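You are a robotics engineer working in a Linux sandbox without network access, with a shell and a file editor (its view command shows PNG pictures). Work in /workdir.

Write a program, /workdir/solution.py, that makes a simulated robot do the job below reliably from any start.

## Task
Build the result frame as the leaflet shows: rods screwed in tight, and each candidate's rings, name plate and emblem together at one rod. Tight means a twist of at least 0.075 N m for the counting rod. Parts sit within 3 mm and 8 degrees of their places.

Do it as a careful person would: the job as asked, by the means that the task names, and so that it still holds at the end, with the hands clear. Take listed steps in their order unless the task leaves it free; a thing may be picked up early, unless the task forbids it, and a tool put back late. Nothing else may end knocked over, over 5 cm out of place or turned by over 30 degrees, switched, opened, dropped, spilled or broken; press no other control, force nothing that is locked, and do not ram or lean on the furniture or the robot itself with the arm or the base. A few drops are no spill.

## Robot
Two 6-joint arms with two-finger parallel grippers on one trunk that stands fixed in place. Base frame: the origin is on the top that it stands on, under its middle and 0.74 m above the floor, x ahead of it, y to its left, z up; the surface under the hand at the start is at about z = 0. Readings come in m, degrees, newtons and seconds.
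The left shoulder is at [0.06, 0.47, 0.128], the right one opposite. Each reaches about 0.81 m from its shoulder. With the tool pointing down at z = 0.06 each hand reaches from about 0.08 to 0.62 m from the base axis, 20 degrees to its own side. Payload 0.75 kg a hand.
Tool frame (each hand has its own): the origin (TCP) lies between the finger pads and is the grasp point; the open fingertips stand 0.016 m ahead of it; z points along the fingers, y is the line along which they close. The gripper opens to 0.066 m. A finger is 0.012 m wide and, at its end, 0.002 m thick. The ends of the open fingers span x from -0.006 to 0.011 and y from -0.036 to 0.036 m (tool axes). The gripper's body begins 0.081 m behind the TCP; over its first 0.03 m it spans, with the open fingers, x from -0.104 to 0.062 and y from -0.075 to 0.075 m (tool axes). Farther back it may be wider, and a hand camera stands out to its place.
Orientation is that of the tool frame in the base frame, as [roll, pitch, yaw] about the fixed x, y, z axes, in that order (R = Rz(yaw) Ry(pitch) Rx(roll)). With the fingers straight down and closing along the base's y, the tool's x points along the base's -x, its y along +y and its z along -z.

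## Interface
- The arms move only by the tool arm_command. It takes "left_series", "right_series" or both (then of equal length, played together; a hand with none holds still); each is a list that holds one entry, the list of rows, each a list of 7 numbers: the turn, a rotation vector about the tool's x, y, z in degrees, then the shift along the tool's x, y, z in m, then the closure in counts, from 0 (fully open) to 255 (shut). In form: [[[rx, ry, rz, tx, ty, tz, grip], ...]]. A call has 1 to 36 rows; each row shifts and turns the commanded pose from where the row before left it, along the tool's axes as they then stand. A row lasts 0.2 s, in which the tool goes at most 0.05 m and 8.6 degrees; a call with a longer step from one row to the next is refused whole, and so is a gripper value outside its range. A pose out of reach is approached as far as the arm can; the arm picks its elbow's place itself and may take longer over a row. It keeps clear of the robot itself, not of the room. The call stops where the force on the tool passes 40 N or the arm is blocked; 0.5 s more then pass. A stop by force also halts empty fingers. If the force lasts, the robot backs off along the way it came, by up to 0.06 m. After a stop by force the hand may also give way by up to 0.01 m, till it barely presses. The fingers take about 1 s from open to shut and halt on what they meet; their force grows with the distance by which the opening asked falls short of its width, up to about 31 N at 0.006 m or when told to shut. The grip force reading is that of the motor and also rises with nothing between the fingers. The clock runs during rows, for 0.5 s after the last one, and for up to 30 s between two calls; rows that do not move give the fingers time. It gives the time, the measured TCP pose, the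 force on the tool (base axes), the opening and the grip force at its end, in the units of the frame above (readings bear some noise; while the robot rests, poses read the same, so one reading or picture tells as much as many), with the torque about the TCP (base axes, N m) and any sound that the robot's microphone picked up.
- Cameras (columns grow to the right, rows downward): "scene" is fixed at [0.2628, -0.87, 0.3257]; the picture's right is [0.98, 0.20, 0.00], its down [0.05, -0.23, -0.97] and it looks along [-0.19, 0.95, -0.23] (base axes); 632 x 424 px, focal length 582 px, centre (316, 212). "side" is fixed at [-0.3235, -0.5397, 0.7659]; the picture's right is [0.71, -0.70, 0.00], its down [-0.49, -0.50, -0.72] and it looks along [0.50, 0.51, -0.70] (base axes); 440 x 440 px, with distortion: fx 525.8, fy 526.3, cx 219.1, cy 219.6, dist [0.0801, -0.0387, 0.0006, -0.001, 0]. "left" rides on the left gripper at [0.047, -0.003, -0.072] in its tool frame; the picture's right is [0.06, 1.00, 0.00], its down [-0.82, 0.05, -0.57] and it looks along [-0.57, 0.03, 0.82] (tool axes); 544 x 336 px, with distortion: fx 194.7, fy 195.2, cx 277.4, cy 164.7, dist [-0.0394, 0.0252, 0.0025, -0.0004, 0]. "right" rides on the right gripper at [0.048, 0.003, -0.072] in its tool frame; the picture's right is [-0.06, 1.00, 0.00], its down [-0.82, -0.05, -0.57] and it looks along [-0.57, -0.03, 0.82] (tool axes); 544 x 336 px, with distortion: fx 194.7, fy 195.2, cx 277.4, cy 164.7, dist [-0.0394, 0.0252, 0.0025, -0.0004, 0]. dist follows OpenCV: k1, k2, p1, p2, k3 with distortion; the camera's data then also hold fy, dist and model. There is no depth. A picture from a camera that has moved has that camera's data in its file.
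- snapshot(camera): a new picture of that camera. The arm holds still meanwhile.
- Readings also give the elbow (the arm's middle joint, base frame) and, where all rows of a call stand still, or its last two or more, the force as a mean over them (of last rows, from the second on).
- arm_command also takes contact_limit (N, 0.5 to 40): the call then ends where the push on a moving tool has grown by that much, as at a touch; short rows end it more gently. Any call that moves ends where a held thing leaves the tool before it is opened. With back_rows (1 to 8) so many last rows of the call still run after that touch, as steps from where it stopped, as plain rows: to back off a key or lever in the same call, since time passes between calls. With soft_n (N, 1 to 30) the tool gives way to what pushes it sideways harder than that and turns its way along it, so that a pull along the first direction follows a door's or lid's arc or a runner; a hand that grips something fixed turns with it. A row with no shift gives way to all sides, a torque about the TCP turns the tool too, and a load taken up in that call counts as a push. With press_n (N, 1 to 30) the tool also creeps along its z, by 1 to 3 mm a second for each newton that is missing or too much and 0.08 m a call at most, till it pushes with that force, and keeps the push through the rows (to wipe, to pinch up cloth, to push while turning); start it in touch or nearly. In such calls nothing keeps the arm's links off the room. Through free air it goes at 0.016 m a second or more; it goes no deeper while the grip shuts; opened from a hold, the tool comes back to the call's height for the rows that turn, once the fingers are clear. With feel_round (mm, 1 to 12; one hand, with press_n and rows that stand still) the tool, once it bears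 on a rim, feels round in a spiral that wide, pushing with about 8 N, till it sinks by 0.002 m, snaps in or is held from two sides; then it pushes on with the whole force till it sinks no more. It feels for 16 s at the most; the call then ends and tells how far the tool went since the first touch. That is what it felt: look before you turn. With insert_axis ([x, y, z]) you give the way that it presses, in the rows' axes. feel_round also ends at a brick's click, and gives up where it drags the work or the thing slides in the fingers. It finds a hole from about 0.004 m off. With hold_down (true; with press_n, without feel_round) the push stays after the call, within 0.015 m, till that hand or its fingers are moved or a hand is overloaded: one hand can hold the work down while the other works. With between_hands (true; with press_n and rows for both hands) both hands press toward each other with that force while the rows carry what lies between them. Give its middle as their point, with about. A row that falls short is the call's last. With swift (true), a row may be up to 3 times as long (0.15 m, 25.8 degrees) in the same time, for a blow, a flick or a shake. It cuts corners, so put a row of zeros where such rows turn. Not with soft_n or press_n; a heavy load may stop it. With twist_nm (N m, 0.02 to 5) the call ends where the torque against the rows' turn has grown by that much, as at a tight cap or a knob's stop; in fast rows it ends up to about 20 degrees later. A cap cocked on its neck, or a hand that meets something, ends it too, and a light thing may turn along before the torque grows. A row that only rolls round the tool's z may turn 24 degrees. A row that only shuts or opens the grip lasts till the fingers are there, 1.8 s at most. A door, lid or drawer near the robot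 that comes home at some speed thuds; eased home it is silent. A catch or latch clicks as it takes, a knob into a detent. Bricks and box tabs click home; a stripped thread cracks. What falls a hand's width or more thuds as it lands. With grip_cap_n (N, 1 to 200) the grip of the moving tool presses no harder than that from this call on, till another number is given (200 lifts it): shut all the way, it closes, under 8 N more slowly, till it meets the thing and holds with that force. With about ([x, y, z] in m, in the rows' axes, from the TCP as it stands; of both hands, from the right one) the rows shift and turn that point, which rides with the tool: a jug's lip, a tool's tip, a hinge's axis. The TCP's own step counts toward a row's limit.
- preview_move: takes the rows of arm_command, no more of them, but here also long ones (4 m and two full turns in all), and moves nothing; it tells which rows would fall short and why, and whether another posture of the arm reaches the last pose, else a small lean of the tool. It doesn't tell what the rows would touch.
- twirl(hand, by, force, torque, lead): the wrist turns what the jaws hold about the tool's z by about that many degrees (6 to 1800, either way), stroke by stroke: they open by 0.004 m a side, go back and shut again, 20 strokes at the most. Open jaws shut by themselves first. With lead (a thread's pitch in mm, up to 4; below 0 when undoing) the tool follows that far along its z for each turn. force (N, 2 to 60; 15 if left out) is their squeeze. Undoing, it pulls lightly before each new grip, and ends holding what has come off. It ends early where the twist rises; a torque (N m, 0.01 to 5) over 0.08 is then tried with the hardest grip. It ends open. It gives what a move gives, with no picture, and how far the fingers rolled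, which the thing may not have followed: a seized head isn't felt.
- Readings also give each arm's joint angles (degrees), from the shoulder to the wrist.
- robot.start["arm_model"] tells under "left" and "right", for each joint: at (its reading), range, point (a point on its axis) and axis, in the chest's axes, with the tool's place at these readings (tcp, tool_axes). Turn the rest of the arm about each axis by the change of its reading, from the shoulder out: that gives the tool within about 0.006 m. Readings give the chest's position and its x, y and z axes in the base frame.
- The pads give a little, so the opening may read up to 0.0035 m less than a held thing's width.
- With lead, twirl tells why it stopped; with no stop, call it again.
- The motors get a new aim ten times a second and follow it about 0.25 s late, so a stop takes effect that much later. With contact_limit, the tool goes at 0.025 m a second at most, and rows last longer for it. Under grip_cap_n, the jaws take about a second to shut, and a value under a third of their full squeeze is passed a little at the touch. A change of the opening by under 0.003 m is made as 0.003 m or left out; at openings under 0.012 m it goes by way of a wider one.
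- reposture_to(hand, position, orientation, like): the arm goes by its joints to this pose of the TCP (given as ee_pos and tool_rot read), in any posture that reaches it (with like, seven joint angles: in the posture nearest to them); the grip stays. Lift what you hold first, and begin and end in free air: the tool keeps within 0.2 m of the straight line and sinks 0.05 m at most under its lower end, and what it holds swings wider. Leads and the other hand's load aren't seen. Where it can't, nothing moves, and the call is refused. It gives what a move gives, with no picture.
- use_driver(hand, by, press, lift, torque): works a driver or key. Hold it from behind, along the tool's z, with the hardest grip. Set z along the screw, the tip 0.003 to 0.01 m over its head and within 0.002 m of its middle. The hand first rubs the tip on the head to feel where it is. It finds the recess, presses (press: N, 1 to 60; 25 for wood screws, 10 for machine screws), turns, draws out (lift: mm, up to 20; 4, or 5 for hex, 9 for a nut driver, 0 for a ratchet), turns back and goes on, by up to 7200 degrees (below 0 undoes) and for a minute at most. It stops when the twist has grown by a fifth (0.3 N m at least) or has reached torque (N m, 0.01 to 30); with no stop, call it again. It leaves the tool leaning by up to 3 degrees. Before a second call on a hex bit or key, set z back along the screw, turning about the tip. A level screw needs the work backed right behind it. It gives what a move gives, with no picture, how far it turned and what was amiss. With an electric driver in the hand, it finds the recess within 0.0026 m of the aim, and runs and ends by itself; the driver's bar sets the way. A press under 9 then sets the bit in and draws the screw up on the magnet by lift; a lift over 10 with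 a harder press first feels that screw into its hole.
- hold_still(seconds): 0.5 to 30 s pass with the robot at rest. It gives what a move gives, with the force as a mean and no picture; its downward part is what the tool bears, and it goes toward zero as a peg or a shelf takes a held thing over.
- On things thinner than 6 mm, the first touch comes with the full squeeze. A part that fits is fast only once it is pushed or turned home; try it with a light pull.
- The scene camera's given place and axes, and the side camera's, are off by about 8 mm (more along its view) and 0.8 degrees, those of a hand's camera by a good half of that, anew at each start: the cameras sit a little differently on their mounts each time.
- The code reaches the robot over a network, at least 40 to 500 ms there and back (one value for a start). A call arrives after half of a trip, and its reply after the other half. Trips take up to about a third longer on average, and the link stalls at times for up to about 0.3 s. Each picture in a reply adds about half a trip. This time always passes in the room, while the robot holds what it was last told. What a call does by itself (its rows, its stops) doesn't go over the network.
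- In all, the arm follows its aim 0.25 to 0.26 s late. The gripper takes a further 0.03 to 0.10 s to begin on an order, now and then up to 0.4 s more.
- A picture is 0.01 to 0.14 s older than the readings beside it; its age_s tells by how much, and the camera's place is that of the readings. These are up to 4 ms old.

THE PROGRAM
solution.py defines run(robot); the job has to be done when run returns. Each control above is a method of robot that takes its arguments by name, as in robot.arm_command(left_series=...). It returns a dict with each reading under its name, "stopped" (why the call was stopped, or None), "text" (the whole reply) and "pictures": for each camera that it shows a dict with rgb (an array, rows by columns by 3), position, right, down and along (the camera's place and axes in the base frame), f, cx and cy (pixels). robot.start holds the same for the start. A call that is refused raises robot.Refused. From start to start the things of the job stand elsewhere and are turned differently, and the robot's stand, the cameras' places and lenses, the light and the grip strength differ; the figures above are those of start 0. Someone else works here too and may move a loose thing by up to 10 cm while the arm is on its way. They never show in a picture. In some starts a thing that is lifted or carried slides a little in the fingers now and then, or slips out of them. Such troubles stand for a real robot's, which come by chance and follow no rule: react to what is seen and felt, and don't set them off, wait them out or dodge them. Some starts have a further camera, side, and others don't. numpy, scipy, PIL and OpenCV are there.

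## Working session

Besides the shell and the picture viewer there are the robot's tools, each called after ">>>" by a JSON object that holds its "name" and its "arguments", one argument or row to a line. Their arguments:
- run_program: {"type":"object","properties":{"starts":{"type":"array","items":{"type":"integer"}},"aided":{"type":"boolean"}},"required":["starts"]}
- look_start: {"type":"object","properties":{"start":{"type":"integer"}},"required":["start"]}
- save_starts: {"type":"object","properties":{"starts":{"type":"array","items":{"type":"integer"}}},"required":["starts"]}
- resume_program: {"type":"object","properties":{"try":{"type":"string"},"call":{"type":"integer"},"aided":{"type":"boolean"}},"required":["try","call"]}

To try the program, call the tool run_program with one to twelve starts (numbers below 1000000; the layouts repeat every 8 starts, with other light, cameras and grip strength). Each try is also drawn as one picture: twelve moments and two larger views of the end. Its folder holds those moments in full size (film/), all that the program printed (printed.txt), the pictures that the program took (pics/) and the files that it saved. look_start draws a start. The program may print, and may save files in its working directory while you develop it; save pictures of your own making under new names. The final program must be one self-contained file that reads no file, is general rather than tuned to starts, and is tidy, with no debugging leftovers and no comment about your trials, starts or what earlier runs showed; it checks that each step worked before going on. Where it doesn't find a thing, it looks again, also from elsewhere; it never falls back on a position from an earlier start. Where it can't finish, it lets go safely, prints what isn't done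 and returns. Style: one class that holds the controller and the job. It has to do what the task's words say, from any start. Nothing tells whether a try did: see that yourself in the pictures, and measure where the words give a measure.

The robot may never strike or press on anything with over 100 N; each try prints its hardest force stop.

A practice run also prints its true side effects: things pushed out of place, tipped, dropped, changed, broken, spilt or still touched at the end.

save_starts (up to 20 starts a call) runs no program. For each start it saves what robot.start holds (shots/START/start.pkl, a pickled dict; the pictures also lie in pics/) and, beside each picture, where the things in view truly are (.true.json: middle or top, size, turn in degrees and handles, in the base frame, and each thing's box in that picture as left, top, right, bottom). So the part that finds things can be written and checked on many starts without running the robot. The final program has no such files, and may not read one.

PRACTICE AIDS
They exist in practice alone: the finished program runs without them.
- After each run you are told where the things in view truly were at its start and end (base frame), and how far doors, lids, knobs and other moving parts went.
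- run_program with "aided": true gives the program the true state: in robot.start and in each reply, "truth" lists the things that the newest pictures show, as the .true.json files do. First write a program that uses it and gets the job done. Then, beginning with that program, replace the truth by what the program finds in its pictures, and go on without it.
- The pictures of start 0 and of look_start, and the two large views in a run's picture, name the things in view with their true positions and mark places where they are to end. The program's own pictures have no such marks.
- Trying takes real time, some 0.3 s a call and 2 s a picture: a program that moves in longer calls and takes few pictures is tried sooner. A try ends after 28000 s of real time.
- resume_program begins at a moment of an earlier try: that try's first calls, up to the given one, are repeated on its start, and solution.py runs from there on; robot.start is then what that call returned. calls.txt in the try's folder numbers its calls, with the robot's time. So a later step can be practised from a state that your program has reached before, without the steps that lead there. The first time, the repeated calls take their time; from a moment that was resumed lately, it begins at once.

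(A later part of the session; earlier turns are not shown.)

>>> {"name": "run_program", "arguments": {
  "starts": [87,1055,1023,1071,90,91,92,93,94,96,97,98]
}}

```text
start 87: the program ran to its end; ended at 1422 s after 1249 calls; force stops 0; side effects: none; picture: runs/039_start87/film.png
truly, at the start (base frame, m): frame base middle [0.135, -0.01, 0.019], turned -82.0 degrees; vote ring middle [0.338, 0.166, 0.008], turned -96.0 degrees; vote ring middle [0.33, 0.26, 0.008], turned -102.0 degrees; vote ring middle [0.274, 0.33, 0.008], turned -75.0 degrees; vote ring middle [0.21, 0.423, 0.008], turned -130.0 degrees; vote ring middle [0.264, 0.188, 0.008], turned -76.0 degrees; name plate middle [0.002, -0.134, 0.015], turned -101.0 degrees; star emblem middle [0.159, -0.232, 0.032], turned -66.0 degrees; vote ring middle [0.241, 0.257, 0.008], turned -100.0 degrees; vote ring middle [0.206, 0.339, 0.008], turned -100.0 degrees; vote ring middle [-0.013, 0.113, 0.008], turned -111.0 degrees; name plate middle [0.096, -0.271, 0.015], turned -123.0 degrees; tree emblem middle [0.182, -0.357, 0.031], turned -129.0 degrees; vote ring middle [0.177, 0.215, 0.008], turned -96.0 degrees; vote ring middle [0.088, 0.2, 0.008], turned -76.0 degrees; name plate middle [-0.005, -0.278, 0.015], turned -128.0 degrees
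truly, at the end (base frame, m): frame base middle [0.133, -0.01, 0.019], turned -86.0 degrees; vote ring middle [0.147, 0.075, 0.07], turned -128.0 degrees; vote ring middle [0.147, 0.075, 0.054], turned -146.0 degrees; vote ring middle [0.147, 0.076, 0.086], turned -122.0 degrees; vote ring middle [0.147, 0.076, 0.102], turned 176.0 degrees; vote ring middle [0.147, 0.076, 0.038], turned -99.0 degrees; name plate middle [0.093, 0.072, 0.045], turned -86.0 degrees; star emblem middle [0.146, 0.077, 0.175], turned -86.0 degrees; vote ring middle [0.153, -0.009, 0.038], turned -96.0 degrees; vote ring middle [0.154, -0.009, 0.07], turned -140.0 degrees; vote ring middle [0.154, -0.009, 0.054], turned -88.0 degrees; name plate middle [0.099, -0.012, 0.045], turned 94.0 degrees; tree emblem middle [0.153, -0.008, 0.174], turned -85.0 degrees; vote ring middle [0.16, -0.094, 0.038], turned -120.0 degrees; vote ring middle [0.16, -0.094, 0.054], turned 23.0 degrees; name plate middle [0.106, -0.097, 0.045], turned -85.0 degrees
A rod is home with a twist of 0.120 N m.
A rod is home with a twist of 0.147 N m.
A rod is home with a twist of 0.120 N m.
The result frame is built.

start 1055: the program ran to its end; ended at 1441 s after 1256 calls; force stops 0; side effects: none; picture: runs/039_start1055/film.png
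truly, at the start (base frame, m): frame base middle [0.135, -0.01, 0.019], turned -82.0 degrees; vote ring middle [0.338, 0.166, 0.008], turned -96.0 degrees; vote ring middle [0.33, 0.26, 0.008], turned -102.0 degrees; vote ring middle [0.274, 0.33, 0.008], turned -75.0 degrees; vote ring middle [0.21, 0.423, 0.008], turned -130.0 degrees; vote ring middle [0.264, 0.188, 0.008], turned -76.0 degrees; name plate middle [0.002, -0.134, 0.015], turned -101.0 degrees; star emblem middle [0.159, -0.232, 0.032], turned -66.0 degrees; vote ring middle [0.241, 0.257, 0.008], turned -100.0 degrees; vote ring middle [0.206, 0.339, 0.008], turned -100.0 degrees; vote ring middle [-0.013, 0.113, 0.008], turned -111.0 degrees; name plate middle [0.096, -0.271, 0.015], turned -123.0 degrees; tree emblem middle [0.182, -0.357, 0.031], turned -129.0 degrees; vote ring middle [0.177, 0.215, 0.008], turned -96.0 degrees; vote ring middle [0.088, 0.2, 0.008], turned -76.0 degrees; name plate middle [-0.005, -0.278, 0.015], turned -128.0 degrees
truly, at the end (base frame, m): frame base middle [0.13, -0.024, 0.019], turned -89.0 degrees; vote ring middle [0.15, 0.061, 0.07], turned -123.0 degrees; vote ring middle [0.15, 0.061, 0.054], turned -139.0 degrees; vote ring middle [0.15, 0.061, 0.086], turned -114.0 degrees; vote ring middle [0.15, 0.062, 0.102], turned 164.0 degrees; vote ring middle [0.149, 0.061, 0.038], turned -98.0 degrees; name plate middle [0.096, 0.061, 0.045], turned -89.0 degrees; star emblem middle [0.149, 0.063, 0.175], turned -90.0 degrees; vote ring middle [0.15, -0.024, 0.038], turned -105.0 degrees; vote ring middle [0.151, -0.024, 0.054], turned -120.0 degrees; vote ring middle [0.151, -0.024, 0.07], turned -88.0 degrees; name plate middle [0.096, -0.024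, 0.045], turned 90.0 degrees; tree emblem middle [0.151, -0.022, 0.174], turned -90.0 degrees; vote ring middle [0.152, -0.109, 0.038], turned -99.0 degrees; vote ring middle [0.152, -0.108, 0.054], turned -86.0 degrees; name plate middle [0.097, -0.109, 0.045], turned -89.0 degrees
A rod is home with a twist of 0.128 N m.
A rod is home with a twist of 0.122 N m.
A rod is home with a twist of 0.184 N m.
The result frame is built.

start 1023: the program ran to its end; ended at 1470 s after 1340 calls; force stops 0; side effects: none; picture: runs/039_start1023/film.png
truly, at the start (base frame, m): frame base middle [0.135, -0.01, 0.019], turned -82.0 degrees; vote ring middle [0.338, 0.166, 0.008], turned -96.0 degrees; vote ring middle [0.33, 0.26, 0.008], turned -102.0 degrees; vote ring middle [0.274, 0.33, 0.008], turned -75.0 degrees; vote ring middle [0.21, 0.423, 0.008], turned -130.0 degrees; vote ring middle [0.264, 0.188, 0.008], turned -76.0 degrees; name plate middle [0.002, -0.134, 0.015], turned -101.0 degrees; star emblem middle [0.159, -0.232, 0.032], turned -66.0 degrees; vote ring middle [0.241, 0.257, 0.008], turned -100.0 degrees; vote ring middle [0.206, 0.339, 0.008], turned -100.0 degrees; vote ring middle [-0.013, 0.113, 0.008], turned -111.0 degrees; name plate middle [0.096, -0.271, 0.015], turned -123.0 degrees; tree emblem middle [0.182, -0.357, 0.031], turned -129.0 degrees; vote ring middle [0.177, 0.215, 0.008], turned -96.0 degrees; vote ring middle [0.088, 0.2, 0.008], turned -76.0 degrees; name plate middle [-0.005, -0.278, 0.015], turned -128.0 degrees
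truly, at the end (base frame, m): frame base middle [0.135, -0.013, 0.019], turned -84.0 degrees; vote ring middle [0.146, 0.073, 0.07], turned -127.0 degrees; vote ring middle [0.146, 0.074, 0.054], turned -138.0 degrees; vote ring middle [0.146, 0.075, 0.086], turned -125.0 degrees; vote ring middle [0.146, 0.074, 0.102], turned 176.0 degrees; vote ring middle [0.146, 0.074, 0.038], turned -99.0 degrees; name plate middle [0.092, 0.068, 0.045], turned -84.0 degrees; star emblem middle [0.146, 0.075, 0.175], turned -84.0 degrees; vote ring middle [0.155, -0.011, 0.038], turned -101.0 degrees; vote ring middle [0.155, -0.01, 0.054], turned -146.0 degrees; vote ring middle [0.155, -0.01, 0.07], turned -86.0 degrees; name plate middle [0.101, -0.016, 0.045], turned 96.0 degrees; tree emblem middle [0.154, -0.01, 0.174], turned -84.0 degrees; vote ring middle [0.164, -0.095, 0.038], turned -119.0 degrees; vote ring middle [0.164, -0.095, 0.054], turned 24.0 degrees; name plate middle [0.11, -0.101, 0.045], turned -84.0 degrees
A rod is home with a twist of 0.119 N m.
A rod is home with a twist of 0.107 N m.
A rod is home with a twist of 0.117 N m.
The result frame is built.

start 1071: the program ran to its end; ended at 658 s after 492 calls; force stops 0; side effects: none; picture: runs/039_start1071/film.png
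truly, at the start (base frame, m): frame base middle [0.135, -0.01, 0.019], turned -82.0 degrees; vote ring middle [0.338, 0.166, 0.008], turned -96.0 degrees; vote ring middle [0.33, 0.26, 0.008], turned -102.0 degrees; vote ring middle [0.274, 0.33, 0.008], turned -75.0 degrees; vote ring middle [0.21, 0.423, 0.008], turned -130.0 degrees; vote ring middle [0.264, 0.188, 0.008], turned -76.0 degrees; name plate middle [0.002, -0.134, 0.015], turned -101.0 degrees; star emblem middle [0.159, -0.232, 0.032], turned -66.0 degrees; vote ring middle [0.241, 0.257, 0.008], turned -100.0 degrees; vote ring middle [0.206, 0.339, 0.008], turned -100.0 degrees; vote ring middle [-0.013, 0.113, 0.008], turned -111.0 degrees; name plate middle [0.096, -0.271, 0.015], turned -123.0 degrees; tree emblem middle [0.182, -0.357, 0.031], turned -129.0 degrees; vote ring middle [0.177, 0.215, 0.008], turned -96.0 degrees; vote ring middle [0.088, 0.2, 0.008], turned -76.0 degrees; name plate middle [-0.005, -0.278, 0.015], turned -128.0 degrees
truly, at the end (base frame, m): frame base middle [0.136, -0.006, 0.019], turned -83.0 degrees; vote ring middle [0.338, 0.166, 0.008], turned -96.0 degrees; vote ring middle [0.33, 0.26, 0.008], turned -102.0 degrees; vote ring middle [0.274, 0.33, 0.008], turned -75.0 degrees; vote ring middle [0.21, 0.423, 0.008], turned -130.0 degrees; vote ring middle [0.264, 0.188, 0.008], turned -76.0 degrees; name plate middle [0.002, -0.134, 0.015], turned -101.0 degrees; star emblem middle [0.159, -0.232, 0.032], turned -66.0 degrees; vote ring middle [0.241, 0.257, 0.008], turned -100.0 degrees; vote ring middle [0.206, 0.339, 0.008], turned -100.0 degrees; vote ring middle [-0.013, 0.113, 0.008], turned -111.0 degrees; name plate middle [0.096, -0.271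, 0.015], turned -123.0 degrees; tree emblem middle [0.182, -0.357, 0.031], turned -129.0 degrees; vote ring middle [0.177, 0.215, 0.008], turned -96.0 degrees; vote ring middle [0.088, 0.2, 0.008], turned -76.0 degrees; name plate middle [-0.005, -0.278, 0.015], turned -128.0 degrees
A rod is home with a twist of 0.110 N m.
A rod is home with a twist of 0.102 N m.
The rod has slipped out of the fingers.
Stopped: no hand can take the rod.
Not put in: rod, yellow ring, yellow ring, yellow ring, yellow ring, yellow ring, green ring, green ring, green ring, blue ring, blue ring, yellow plate, green plate, blue plate, bar, yellow star, green tree, blue book.

start 90: the program ran to its end; ended at 1701 s after 1296 calls; force stops 0; side effects: none; picture: runs/039_start90/film.png
truly, at the start (base frame, m): frame base middle [0.128, 0.036, 0.019], turned -95.0 degrees; vote ring middle [0.275, 0.158, 0.008], turned -98.0 degrees; vote ring middle [0.256, 0.268, 0.008], turned -101.0 degrees; vote ring middle [0.261, 0.377, 0.008], turned -76.0 degrees; vote ring middle [0.223, 0.486, 0.008], turned -125.0 degrees; vote ring middle [0.182, 0.236, 0.008], turned -86.0 degrees; name plate middle [0.112, -0.159, 0.015], turned -113.0 degrees; star emblem middle [0.169, -0.166, 0.032], turned -100.0 degrees; vote ring middle [0.19, 0.3, 0.008], turned -86.0 degrees; vote ring middle [0.181, 0.373, 0.008], turned -78.0 degrees; vote ring middle [0.11, 0.227, 0.008], turned -85.0 degrees; name plate middle [-0.012, -0.176, 0.015], turned -95.0 degrees; tree emblem middle [0.162, -0.27, 0.031], turned -88.0 degrees; vote ring middle [0.083, 0.303, 0.008], turned -84.0 degrees; vote ring middle [0.014, 0.252, 0.008], turned -104.0 degrees; name plate middle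 [0.006, -0.339, 0.015], turned -51.0 degrees
truly, at the end (base frame, m): frame base middle [0.128, 0.048, 0.019], turned -93.0 degrees; vote ring middle [0.154, 0.132, 0.038], turned -117.0 degrees; vote ring middle [0.153, 0.132, 0.07], turned -126.0 degrees; vote ring middle [0.154, 0.132, 0.102], turned -131.0 degrees; vote ring middle [0.154, 0.132, 0.086], turned 149.0 degrees; vote ring middle [0.154, 0.132, 0.054], turned -97.0 degrees; name plate middle [0.099, 0.135, 0.045], turned -93.0 degrees; star emblem middle [0.153, 0.131, 0.175], turned -93.0 degrees; vote ring middle [0.148, 0.047, 0.054], turned -109.0 degrees; vote ring middle [0.149, 0.047, 0.07], turned -119.0 degrees; vote ring middle [0.149, 0.047, 0.038], turned -159.0 degrees; name plate middle [0.094, 0.051, 0.045], turned -94.0 degrees; tree emblem middle [0.148, 0.047, 0.174], turned -93.0 degrees; vote ring middle [0.143, -0.037, 0.038], turned -100.0 degrees; vote ring middle [0.143, -0.038, 0.054], turned -81.0 degrees; name plate middle [0.089, -0.035, 0.045], turned 87.0 degrees
A rod is home with a twist of 0.139 N m.
A rod is home with a twist of 0.130 N m.
A rod is home with a twist of 0.126 N m.
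The result frame is built.

start 91: the program ran to its end; ended at 1542 s after 1336 calls; force stops 0; side effects: none; picture: runs/039_start91/film.png
truly, at the start (base frame, m): frame base middle [0.151, 0.031, 0.019], turned -83.0 degrees; vote ring middle [0.273, 0.214, 0.008], turned -107.0 degrees; vote ring middle [0.303, 0.297, 0.008], turned -77.0 degrees; vote ring middle [0.319, 0.367, 0.008], turned -86.0 degrees; vote ring middle [0.259, 0.473, 0.008], turned -100.0 degrees; vote ring middle [0.176, 0.217, 0.008], turned -80.0 degrees; name plate middle [0.04, -0.189, 0.015], turned -126.0 degrees; star emblem middle [0.106, -0.205, 0.032], turned -103.0 degrees; vote ring middle [0.225, 0.295, 0.008], turned -118.0 degrees; vote ring middle [0.217, 0.386, 0.008], turned -78.0 degrees; vote ring middle [0.03, 0.092, 0.008], turned -55.0 degrees; name plate middle [0.051, -0.282, 0.015], turned -53.0 degrees; tree emblem middle [0.16, -0.25, 0.031], turned -121.0 degrees; vote ring middle [-0.005, 0.171, 0.008], turned -87.0 degrees; vote ring middle [-0.001, 0.28, 0.008], turned -113.0 degrees; name plate middle [-0.011, -0.261, 0.015], turned -86.0 degrees
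truly, at the end (base frame, m): frame base middle [0.149, 0.03, 0.019], turned -87.0 degrees; vote ring middle [0.165, 0.115, 0.054], turned -127.0 degrees; vote ring middle [0.166, 0.115, 0.086], turned -113.0 degrees; vote ring middle [0.165, 0.115, 0.07], turned -136.0 degrees; vote ring middle [0.165, 0.117, 0.102], turned -171.0 degrees; vote ring middle [0.165, 0.116, 0.038], turned -86.0 degrees; name plate middle [0.112, 0.114, 0.045], turned -87.0 degrees; star emblem middle [0.166, 0.116, 0.175], turned -87.0 degrees; vote ring middle [0.17, 0.032, 0.054], turned -147.0 degrees; vote ring middle [0.169, 0.031, 0.07], turned -118.0 degrees; vote ring middle [0.17, 0.032, 0.038], turned 49.0 degrees; name plate middle [0.116, 0.028, 0.045], turned -87.0 degrees; tree emblem middle [0.17, 0.031, 0.174], turned -87.0 degrees; vote ring middle [0.174, -0.053, 0.038], turned -45.0 degrees; vote ring middle [0.173, -0.053, 0.054], turned -163.0 degrees; name plate middle [0.119, -0.057, 0.045], turned -87.0 degrees
A rod is home with a twist of 0.094 N m.
A rod is home with a twist of 0.099 N m.
A rod is home with a twist of 0.097 N m.
The result frame is built.

start 92: the program ran to its end; ended at 1536 s after 1410 calls; force stops 0; side effects: none; picture: runs/039_start92/film.png
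truly, at the start (base frame, m): frame base middle [0.143, 0.022, 0.019], turned -99.0 degrees; vote ring middle [0.25, 0.21, 0.008], turned -91.0 degrees; vote ring middle [0.254, 0.307, 0.008], turned -91.0 degrees; vote ring middle [0.254, 0.371, 0.008], turned -74.0 degrees; vote ring middle [0.35, 0.463, 0.008], turned -102.0 degrees; vote ring middle [0.178, 0.225, 0.008], turned -85.0 degrees; name plate middle [-0.002, -0.121, 0.015], turned -120.0 degrees; star emblem middle [0.21, -0.164, 0.032], turned -91.0 degrees; vote ring middle [0.188, 0.304, 0.008], turned -96.0 degrees; vote ring middle [0.18, 0.368, 0.008], turned -107.0 degrees; vote ring middle [-0.008, 0.165, 0.008], turned -74.0 degrees; name plate middle [0.045, -0.283, 0.015], turned -99.0 degrees; tree emblem middle [0.183, -0.267, 0.031], turned -101.0 degrees; vote ring middle [0.11, 0.21, 0.008], turned -81.0 degrees; vote ring middle [0.02, 0.314, 0.008], turned -115.0 degrees; name plate middle [-0.012, -0.322, 0.015], turned -96.0 degrees
truly, at the end (base frame, m): frame base middle [0.145, 0.024, 0.019], turned -99.0 degrees; vote ring middle [0.179, 0.104, 0.038], turned -108.0 degrees; vote ring middle [0.179, 0.104, 0.07], turned -128.0 degrees; vote ring middle [0.179, 0.104, 0.102], turned -127.0 degrees; vote ring middle [0.178, 0.104, 0.086], turned -176.0 degrees; vote ring middle [0.179, 0.105, 0.054], turned -88.0 degrees; name plate middle [0.125, 0.114, 0.045], turned -100.0 degrees; star emblem middle [0.179, 0.105, 0.175], turned -99.0 degrees; vote ring middle [0.165, 0.02, 0.038], turned -119.0 degrees; vote ring middle [0.164, 0.022, 0.07], turned -166.0 degrees; vote ring middle [0.164, 0.022, 0.054], turned -43.0 degrees; name plate middle [0.111, 0.03, 0.045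], turned -99.0 degrees; tree emblem middle [0.165, 0.021, 0.174], turned -100.0 degrees; vote ring middle [0.151, -0.062, 0.038], turned -63.0 degrees; vote ring middle [0.151, -0.062, 0.054], turned 55.0 degrees; name plate middle [0.097, -0.054, 0.045], turned 81.0 degrees
A rod is home with a twist of 0.125 N m.
A rod is home with a twist of 0.107 N m.
A rod is home with a twist of 0.124 N m.
The result frame is built.

start 93: the program ran to its end; ended at 1920 s after 1275 calls; force stops 0; side effects: none; picture: runs/039_start93/film.png
truly, at the start (base frame, m): frame base middle [0.147, 0.033, 0.019], turned -86.0 degrees; vote ring middle [0.332, 0.116, 0.008], turned -90.0 degrees; vote ring middle [0.281, 0.287, 0.008], turned -60.0 degrees; vote ring middle [0.312, 0.37, 0.008], turned -75.0 degrees; vote ring middle [0.202, 0.491, 0.008], turned -122.0 degrees; vote ring middle [0.18, 0.231, 0.008], turned -73.0 degrees; name plate middle [-0.008, -0.113, 0.015], turned -65.0 degrees; star emblem middle [0.179, -0.221, 0.032], turned -76.0 degrees; vote ring middle [0.185, 0.296, 0.008], turned -90.0 degrees; vote ring middle [0.171, 0.392, 0.008], turned -100.0 degrees; vote ring middle [0.048, 0.242, 0.008], turned -104.0 degrees; name plate middle [0.015, -0.218, 0.015], turned -120.0 degrees; tree emblem middle [0.119, -0.237, 0.031], turned -75.0 degrees; vote ring middle [0.114, 0.31, 0.008], turned -84.0 degrees; vote ring middle [0.001, 0.332, 0.008], turned -60.0 degrees; name plate middle [0.113, -0.325, 0.015], turned -120.0 degrees
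truly, at the end (base frame, m): frame base middle [0.146, 0.036, 0.019], turned -88.0 degrees; vote ring middle [0.163, 0.122, 0.054], turned -104.0 degrees; vote ring middle [0.164, 0.122, 0.086], turned -97.0 degrees; vote ring middle [0.163, 0.121, 0.07], turned -131.0 degrees; vote ring middle [0.164, 0.122, 0.102], turned 160.0 degrees; vote ring middle [0.163, 0.121, 0.038], turned -89.0 degrees; name plate middle [0.109, 0.12, 0.045], turned -89.0 degrees; star emblem middle [0.163, 0.121, 0.175], turned 92.0 degrees; vote ring middle [0.167, 0.037, 0.038], turned -94.0 degrees; vote ring middle [0.166, 0.038, 0.07], turned -173.0 degrees; vote ring middle [0.166, 0.038, 0.054], turned -87.0 degrees; name plate middle [0.112, 0.036, 0.045], turned -88.0 degrees; tree emblem middle [0.166, 0.036, 0.174], turned -88.0 degrees; vote ring middle [0.169, -0.048, 0.038], turned -135.0 degrees; vote ring middle [0.169, -0.048, 0.054], turned 67.0 degrees; name plate middle [0.115, -0.049, 0.045], turned -88.0 degrees
A rod is home with a twist of 0.097 N m.
A rod is home with a twist of 0.106 N m.
A rod is home with a twist of 0.131 N m.
The result frame is built.

start 94: the program ran to its end; ended at 1555 s after 1316 calls; force stops 0; side effects: none; picture: runs/039_start94/film.png
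truly, at the start (base frame, m): frame base middle [0.149, 0.046, 0.019], turned -90.0 degrees; vote ring middle [0.267, 0.205, 0.008], turned -91.0 degrees; vote ring middle [0.27, 0.277, 0.008], turned -64.0 degrees; vote ring middle [0.348, 0.369, 0.008], turned -122.0 degrees; vote ring middle [0.251, 0.48, 0.008], turned -118.0 degrees; vote ring middle [0.185, 0.226, 0.008], turned -91.0 degrees; name plate middle [0.01, -0.095, 0.015], turned -94.0 degrees; star emblem middle [0.187, -0.183, 0.032], turned -99.0 degrees; vote ring middle [0.176, 0.305, 0.008], turned -99.0 degrees; vote ring middle [0.226, 0.396, 0.008], turned -82.0 degrees; vote ring middle [0.037, 0.172, 0.008], turned -79.0 degrees; name plate middle [0.079, -0.153, 0.015], turned -127.0 degrees; tree emblem middle [0.035, -0.256, 0.031], turned -97.0 degrees; vote ring middle [-0.001, 0.289, 0.008], turned -76.0 degrees; vote ring middle [0.078, 0.24, 0.008], turned -112.0 degrees; name plate middle [0.195, -0.412, 0.015], turned -93.0 degrees
truly, at the end (base frame, m): frame base middle [0.148, 0.058, 0.019], turned -89.0 degrees; vote ring middle [0.166, 0.143, 0.054], turned -114.0 degrees; vote ring middle [0.166, 0.144, 0.07], turned -101.0 degrees; vote ring middle [0.166, 0.143, 0.086], turned -166.0 degrees; vote ring middle [0.166, 0.144, 0.102], turned 169.0 degrees; vote ring middle [0.166, 0.143, 0.038], turned -63.0 degrees; name plate middle [0.111, 0.143, 0.045], turned -89.0 degrees; star emblem middle [0.166, 0.144, 0.175], turned -88.0 degrees; vote ring middle [0.168, 0.059, 0.054], turned -122.0 degrees; vote ring middle [0.168, 0.058, 0.07], turned -139.0 degrees; vote ring middle [0.167, 0.059, 0.038], turned -59.0 degrees; name plate middle [0.114, 0.058, 0.045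], turned -89.0 degrees; tree emblem middle [0.168, 0.06, 0.174], turned -89.0 degrees; vote ring middle [0.17, -0.026, 0.054], turned -88.0 degrees; vote ring middle [0.17, -0.027, 0.038], turned -80.0 degrees; name plate middle [0.116, -0.027, 0.045], turned -89.0 degrees
A rod is home with a twist of 0.111 N m.
A rod is home with a twist of 0.146 N m.
A rod is home with a twist of 0.131 N m.
The result frame is built.

start 96: the program ran to its end; ended at 1610 s after 1289 calls; force stops 0; side effects: none; picture: runs/039_start96/film.png
truly, at the start (base frame, m): frame base middle [0.18, 0.013, 0.019], turned -89.0 degrees; vote ring middle [0.306, 0.227, 0.008], turned -76.0 degrees; vote ring middle [0.306, 0.299, 0.008], turned -100.0 degrees; vote ring middle [0.26, 0.369, 0.008], turned -105.0 degrees; vote ring middle [0.313, 0.455, 0.008], turned -73.0 degrees; vote ring middle [0.061, 0.147, 0.008], turned -91.0 degrees; name plate middle [-0.007, -0.097, 0.015], turned -74.0 degrees; star emblem middle [0.154, -0.224, 0.032], turned -77.0 degrees; vote ring middle [0.187, 0.229, 0.008], turned -57.0 degrees; vote ring middle [0.172, 0.385, 0.008], turned -88.0 degrees; vote ring middle [0.019, 0.228, 0.008], turned -87.0 degrees; name plate middle [0.025, -0.231, 0.015], turned -56.0 degrees; tree emblem middle [0.087, -0.261, 0.031], turned -91.0 degrees; vote ring middle [0.026, 0.294, 0.008], turned -114.0 degrees; vote ring middle [0.108, 0.31, 0.008], turned -80.0 degrees; name plate middle [0.094, -0.331, 0.015], turned -73.0 degrees
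truly, at the end (base frame, m): frame base middle [0.174, 0.013, 0.019], turned -91.0 degrees; vote ring middle [0.195, 0.097, 0.038], turned -92.0 degrees; vote ring middle [0.195, 0.098, 0.07], turned -136.0 degrees; vote ring middle [0.196, 0.098, 0.102], turned -144.0 degrees; vote ring middle [0.196, 0.098, 0.086], turned -142.0 degrees; vote ring middle [0.195, 0.097, 0.054], turned -80.0 degrees; name plate middle [0.141, 0.098, 0.045], turned -91.0 degrees; star emblem middle [0.196, 0.097, 0.175], turned -91.0 degrees; vote ring middle [0.193, 0.012, 0.038], turned -45.0 degrees; vote ring middle [0.193, 0.013, 0.054], turned -44.0 degrees; vote ring middle [0.194, 0.012, 0.07], turned -58.0 degrees; name plate middle [0.14, 0.014, 0.045], turned -92.0 degrees; tree emblem middle [0.194, 0.012, 0.174], turned -92.0 degrees; vote ring middle [0.193, -0.072, 0.054], turned -13.0 degrees; vote ring middle [0.192, -0.072, 0.038], turned -9.0 degrees; name plate middle [0.138, -0.071, 0.045], turned -91.0 degrees
A rod is home with a twist of 0.136 N m.
A rod is home with a twist of 0.115 N m.
A rod is home with a twist of 0.107 N m.
The result frame is built.

start 97: the program ran to its end; ended at 1664 s after 1386 calls; force stops 0; side effects: none; picture: runs/039_start97/film.png
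truly, at the start (base frame, m): frame base middle [0.188, 0.006, 0.019], turned -92.0 degrees; vote ring middle [0.296, 0.204, 0.008], turned -92.0 degrees; vote ring middle [0.284, 0.27, 0.008], turned -74.0 degrees; vote ring middle [0.284, 0.378, 0.008], turned -72.0 degrees; vote ring middle [0.361, 0.425, 0.008], turned -123.0 degrees; vote ring middle [0.213, 0.198, 0.008], turned -102.0 degrees; name plate middle [0.086, -0.166, 0.015], turned -86.0 degrees; star emblem middle [0.182, -0.208, 0.032], turned -78.0 degrees; vote ring middle [0.173, 0.293, 0.008], turned -83.0 degrees; vote ring middle [0.077, 0.155, 0.008], turned -89.0 degrees; name plate middle [-0.018, -0.236, 0.015], turned -66.0 degrees; tree emblem middle [0.059, -0.264, 0.031], turned -77.0 degrees; vote ring middle [0.097, 0.231, 0.008], turned -71.0 degrees; vote ring middle [0.01, 0.3, 0.008], turned -123.0 degrees; name plate middle [-0.035, -0.312, 0.015], turned -89.0 degrees; book emblem middle [0.107, -0.338, 0.028], turned -58.0 degrees
truly, at the end (base frame, m): frame base middle [0.185, 0.017, 0.019], turned -91.0 degrees; vote ring middle [0.207, 0.101, 0.054], turned -111.0 degrees; vote ring middle [0.208, 0.101, 0.07], turned -99.0 degrees; vote ring middle [0.207, 0.101, 0.086], turned -113.0 degrees; vote ring middle [0.207, 0.101, 0.102], turned -169.0 degrees; vote ring middle [0.207, 0.1, 0.038], turned -122.0 degrees; name plate middle [0.153, 0.103, 0.045], turned -92.0 degrees; star emblem middle [0.208, 0.102, 0.175], turned -92.0 degrees; vote ring middle [0.205, 0.015, 0.054], turned -105.0 degrees; vote ring middle [0.205, 0.016, 0.07], turned -154.0 degrees; vote ring middle [0.205, 0.016, 0.038], turned -110.0 degrees; name plate middle [0.152, 0.018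, 0.045], turned -91.0 degrees; tree emblem middle [0.205, 0.017, 0.174], turned -92.0 degrees; vote ring middle [0.204, -0.069, 0.038], turned 14.0 degrees; vote ring middle [0.204, -0.069, 0.054], turned -17.0 degrees; name plate middle [0.149, -0.068, 0.045], turned -91.0 degrees
A rod is home with a twist of 0.097 N m.
A rod is home with a twist of 0.112 N m.
A rod is home with a twist of 0.104 N m.
The result frame is built.

start 98: the program ran to its end; ended at 1720 s after 1310 calls; force stops 0; side effects: none; picture: runs/039_start98/film.png
truly, at the start (base frame, m): frame base middle [0.128, 0.036, 0.019], turned -95.0 degrees; vote ring middle [0.275, 0.158, 0.008], turned -98.0 degrees; vote ring middle [0.256, 0.268, 0.008], turned -101.0 degrees; vote ring middle [0.261, 0.377, 0.008], turned -76.0 degrees; vote ring middle [0.223, 0.486, 0.008], turned -125.0 degrees; vote ring middle [0.182, 0.236, 0.008], turned -86.0 degrees; name plate middle [0.112, -0.159, 0.015], turned -113.0 degrees; star emblem middle [0.169, -0.166, 0.032], turned -100.0 degrees; vote ring middle [0.19, 0.3, 0.008], turned -86.0 degrees; vote ring middle [0.181, 0.373, 0.008], turned -78.0 degrees; vote ring middle [0.11, 0.227, 0.008], turned -85.0 degrees; name plate middle [-0.012, -0.176, 0.015], turned -95.0 degrees; tree emblem middle [0.162, -0.27, 0.031], turned -88.0 degrees; vote ring middle [0.083, 0.303, 0.008], turned -84.0 degrees; vote ring middle [0.014, 0.252, 0.008], turned -104.0 degrees; name plate middle [0.006, -0.339, 0.015], turned -51.0 degrees
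truly, at the end (base frame, m): frame base middle [0.125, 0.044, 0.019], turned -95.0 degrees; vote ring middle [0.153, 0.126, 0.038], turned -115.0 degrees; vote ring middle [0.153, 0.126, 0.054], turned -127.0 degrees; vote ring middle [0.152, 0.127, 0.102], turned -112.0 degrees; vote ring middle [0.153, 0.126, 0.086], turned 145.0 degrees; vote ring middle [0.153, 0.127, 0.07], turned -104.0 degrees; name plate middle [0.099, 0.131, 0.045], turned -95.0 degrees; star emblem middle [0.153, 0.126, 0.175], turned -95.0 degrees; vote ring middle [0.145, 0.042, 0.054], turned -112.0 degrees; vote ring middle [0.145, 0.042, 0.07], turned -124.0 degrees; vote ring middle [0.145, 0.041, 0.038], turned -147.0 degrees; name plate middle [0.091, 0.047, 0.045], turned -95.0 degrees; tree emblem middle [0.146, 0.041, 0.174], turned -95.0 degrees; vote ring middle [0.138, -0.043, 0.038], turned -120.0 degrees; vote ring middle [0.138, -0.043, 0.054], turned -94.0 degrees; name plate middle [0.084, -0.038, 0.045], turned -95.0 degrees
A rod is home with a twist of 0.106 N m.
A rod is home with a twist of 0.100 N m.
A rod is home with a twist of 0.106 N m.
The result frame is built.
```

```bash
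cd /workdir && cmp solution.py final39.py && echo same && wc -l solution.py && ls runs | tail -14 && ls runs/039_start1071 && cat runs/039_start1071/notes.txt | head -60 && cat runs/039_start1071/printed.txt
```

```text
same
1520 solution.py
037_start87
038_start87
039_start1023
039_start1055
039_start1071
039_start87
039_start90
039_start91
039_start92
039_start93
039_start94
039_start96
039_start97
039_start98
calls.txt
film
film.png
pics
printed.txt
solution.py
A rod is home with a twist of 0.110 N m.
A rod is home with a twist of 0.102 N m.
The rod has slipped out of the fingers.
Stopped: no hand can take the rod.
Not put in: rod, yellow ring, yellow ring, yellow ring, yellow ring, yellow ring, green ring, green ring, green ring, blue ring, blue ring, yellow plate, green plate, blue plate, bar, yellow star, green tree, blue book.cat: runs/039_start1071/notes.txt: No such file or directory
```

View /workdir/runs/039_start1071/film.png

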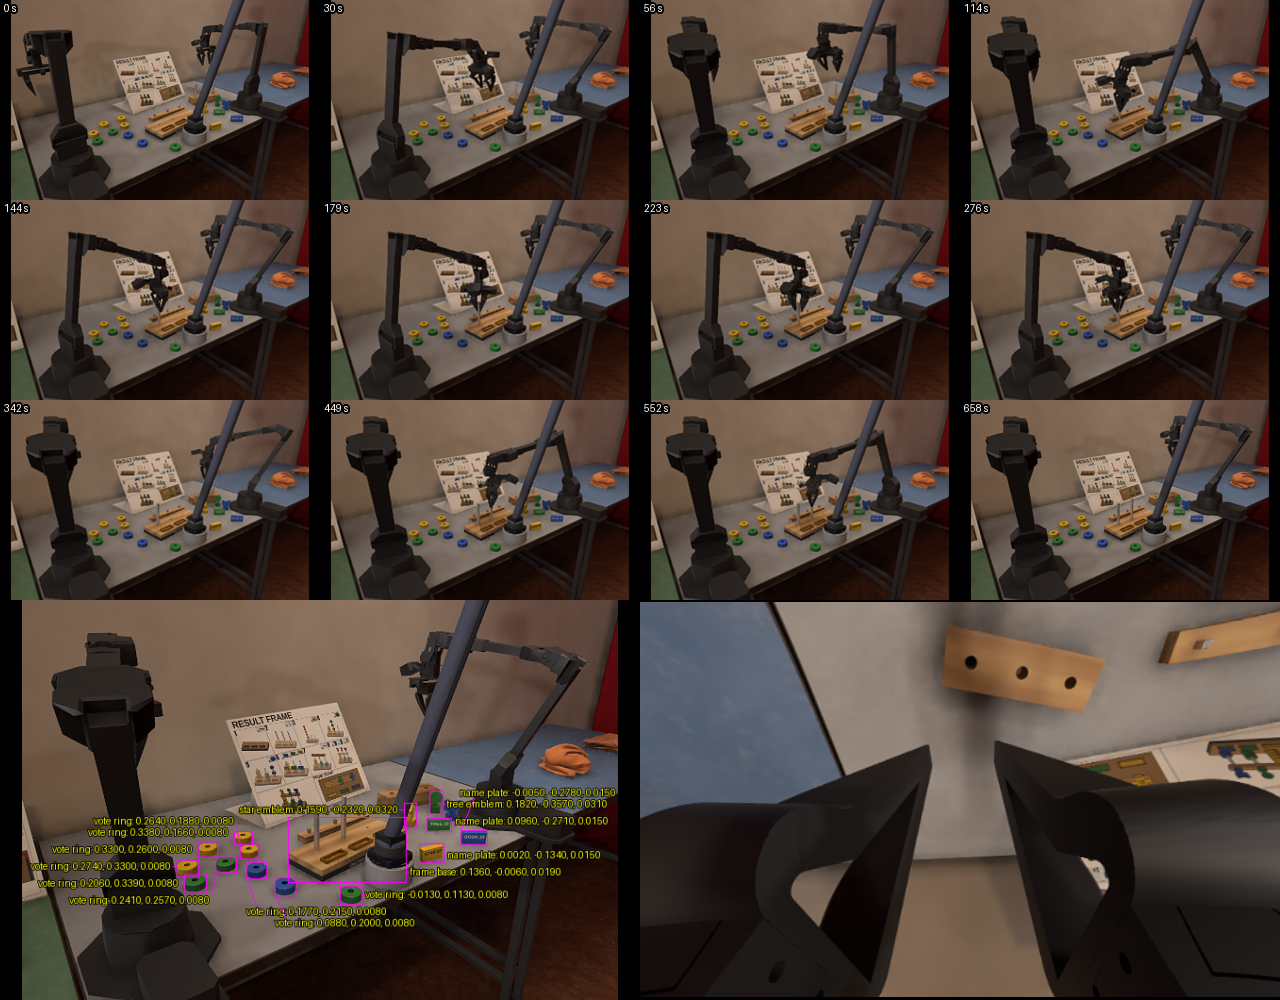

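```bash
cd /workdir && ls runs/039_start1071/pics | tail -40; tail -60 runs/039_start1071/calls.txt | cut -c1-220; ls runs/039_start1071/film
```

```text
350_right.json
350_right.png
374_right.json
374_right.png
394_right.json
394_right.png
411_right.json
411_right.png
431_right.json
431_right.png
448_right.json
448_right.png
464_right.json
464_right.png
481_right.json
481_right.png
504_right.json
504_right.png
512_right.json
512_right.png
514_right.json
514_right.png
519_right.json
519_right.png
521_right.json
521_right.png
523_right.json
523_right.png
525_right.json
525_right.png
527_right.json
527_right.png
529_right.json
529_right.png
532_right.json
532_right.png
534_right.json
534_right.png
536_right.json
536_right.png
433 557.0 s arm_command
434 557.8 s arm_command
435 558.7 s arm_command
436 559.6 s arm_command
437 560.5 s arm_command
438 561.7 s arm_command
439 561.9 s snapshot
440 563.0 s arm_command
441 563.9 s arm_command
442 565.0 s arm_command
443 566.2 s arm_command
444 567.1 s arm_command
445 568.0 s arm_command
446 568.9 s arm_command
447 569.8 s arm_command
448 570.7 s arm_command
449 571.8 s arm_command
450 572.6 s arm_command
451 573.5 s arm_command
452 574.4 s arm_command
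453 575.3 s arm_command
454 576.6 s arm_command
455 578.3 s arm_command
456 580.5 s preview_move
457 580.7 s preview_move
458 581.6 s arm_command
459 587.5 s arm_command
460 588.4 s arm_command
461 588.6 s snapshot
462 590.0 s arm_command
463 591.2 s arm_command
464 592.1 s arm_command
465 593.2 s arm_command
466 594.5 s arm_command
467 595.9 s arm_command
468 600.1 s arm_command
469 600.2 s snapshot
470 601.2 s arm_command
471 601.4 s snapshot
472 604.5 s arm_command
473 605.8 s arm_command
474 613.1 s arm_command
475 613.3 s snapshot
476 617.7 s arm_command
477 617.9 s snapshot
478 623.7 s arm_command
479 623.8 s snapshot
480 628.2 s arm_command
481 628.4 s snapshot
482 637.0 s arm_command
483 637.2 s snapshot
484 641.2 s arm_command
485 641.4 s snapshot
486 647.2 s arm_command
487 647.3 s snapshot
488 650.2 s arm_command
489 650.4 s snapshot
490 653.4 s arm_command
491 653.5 s snapshot
492 657.7 s arm_command
00_0s.png
01_30s.png
02_56s.png
03_114s.png
04_144s.png
05_179s.png
06_223s.png
07_276s.png
08_342s.png
09_449s.png
10_552s.png
11_658s.png
```

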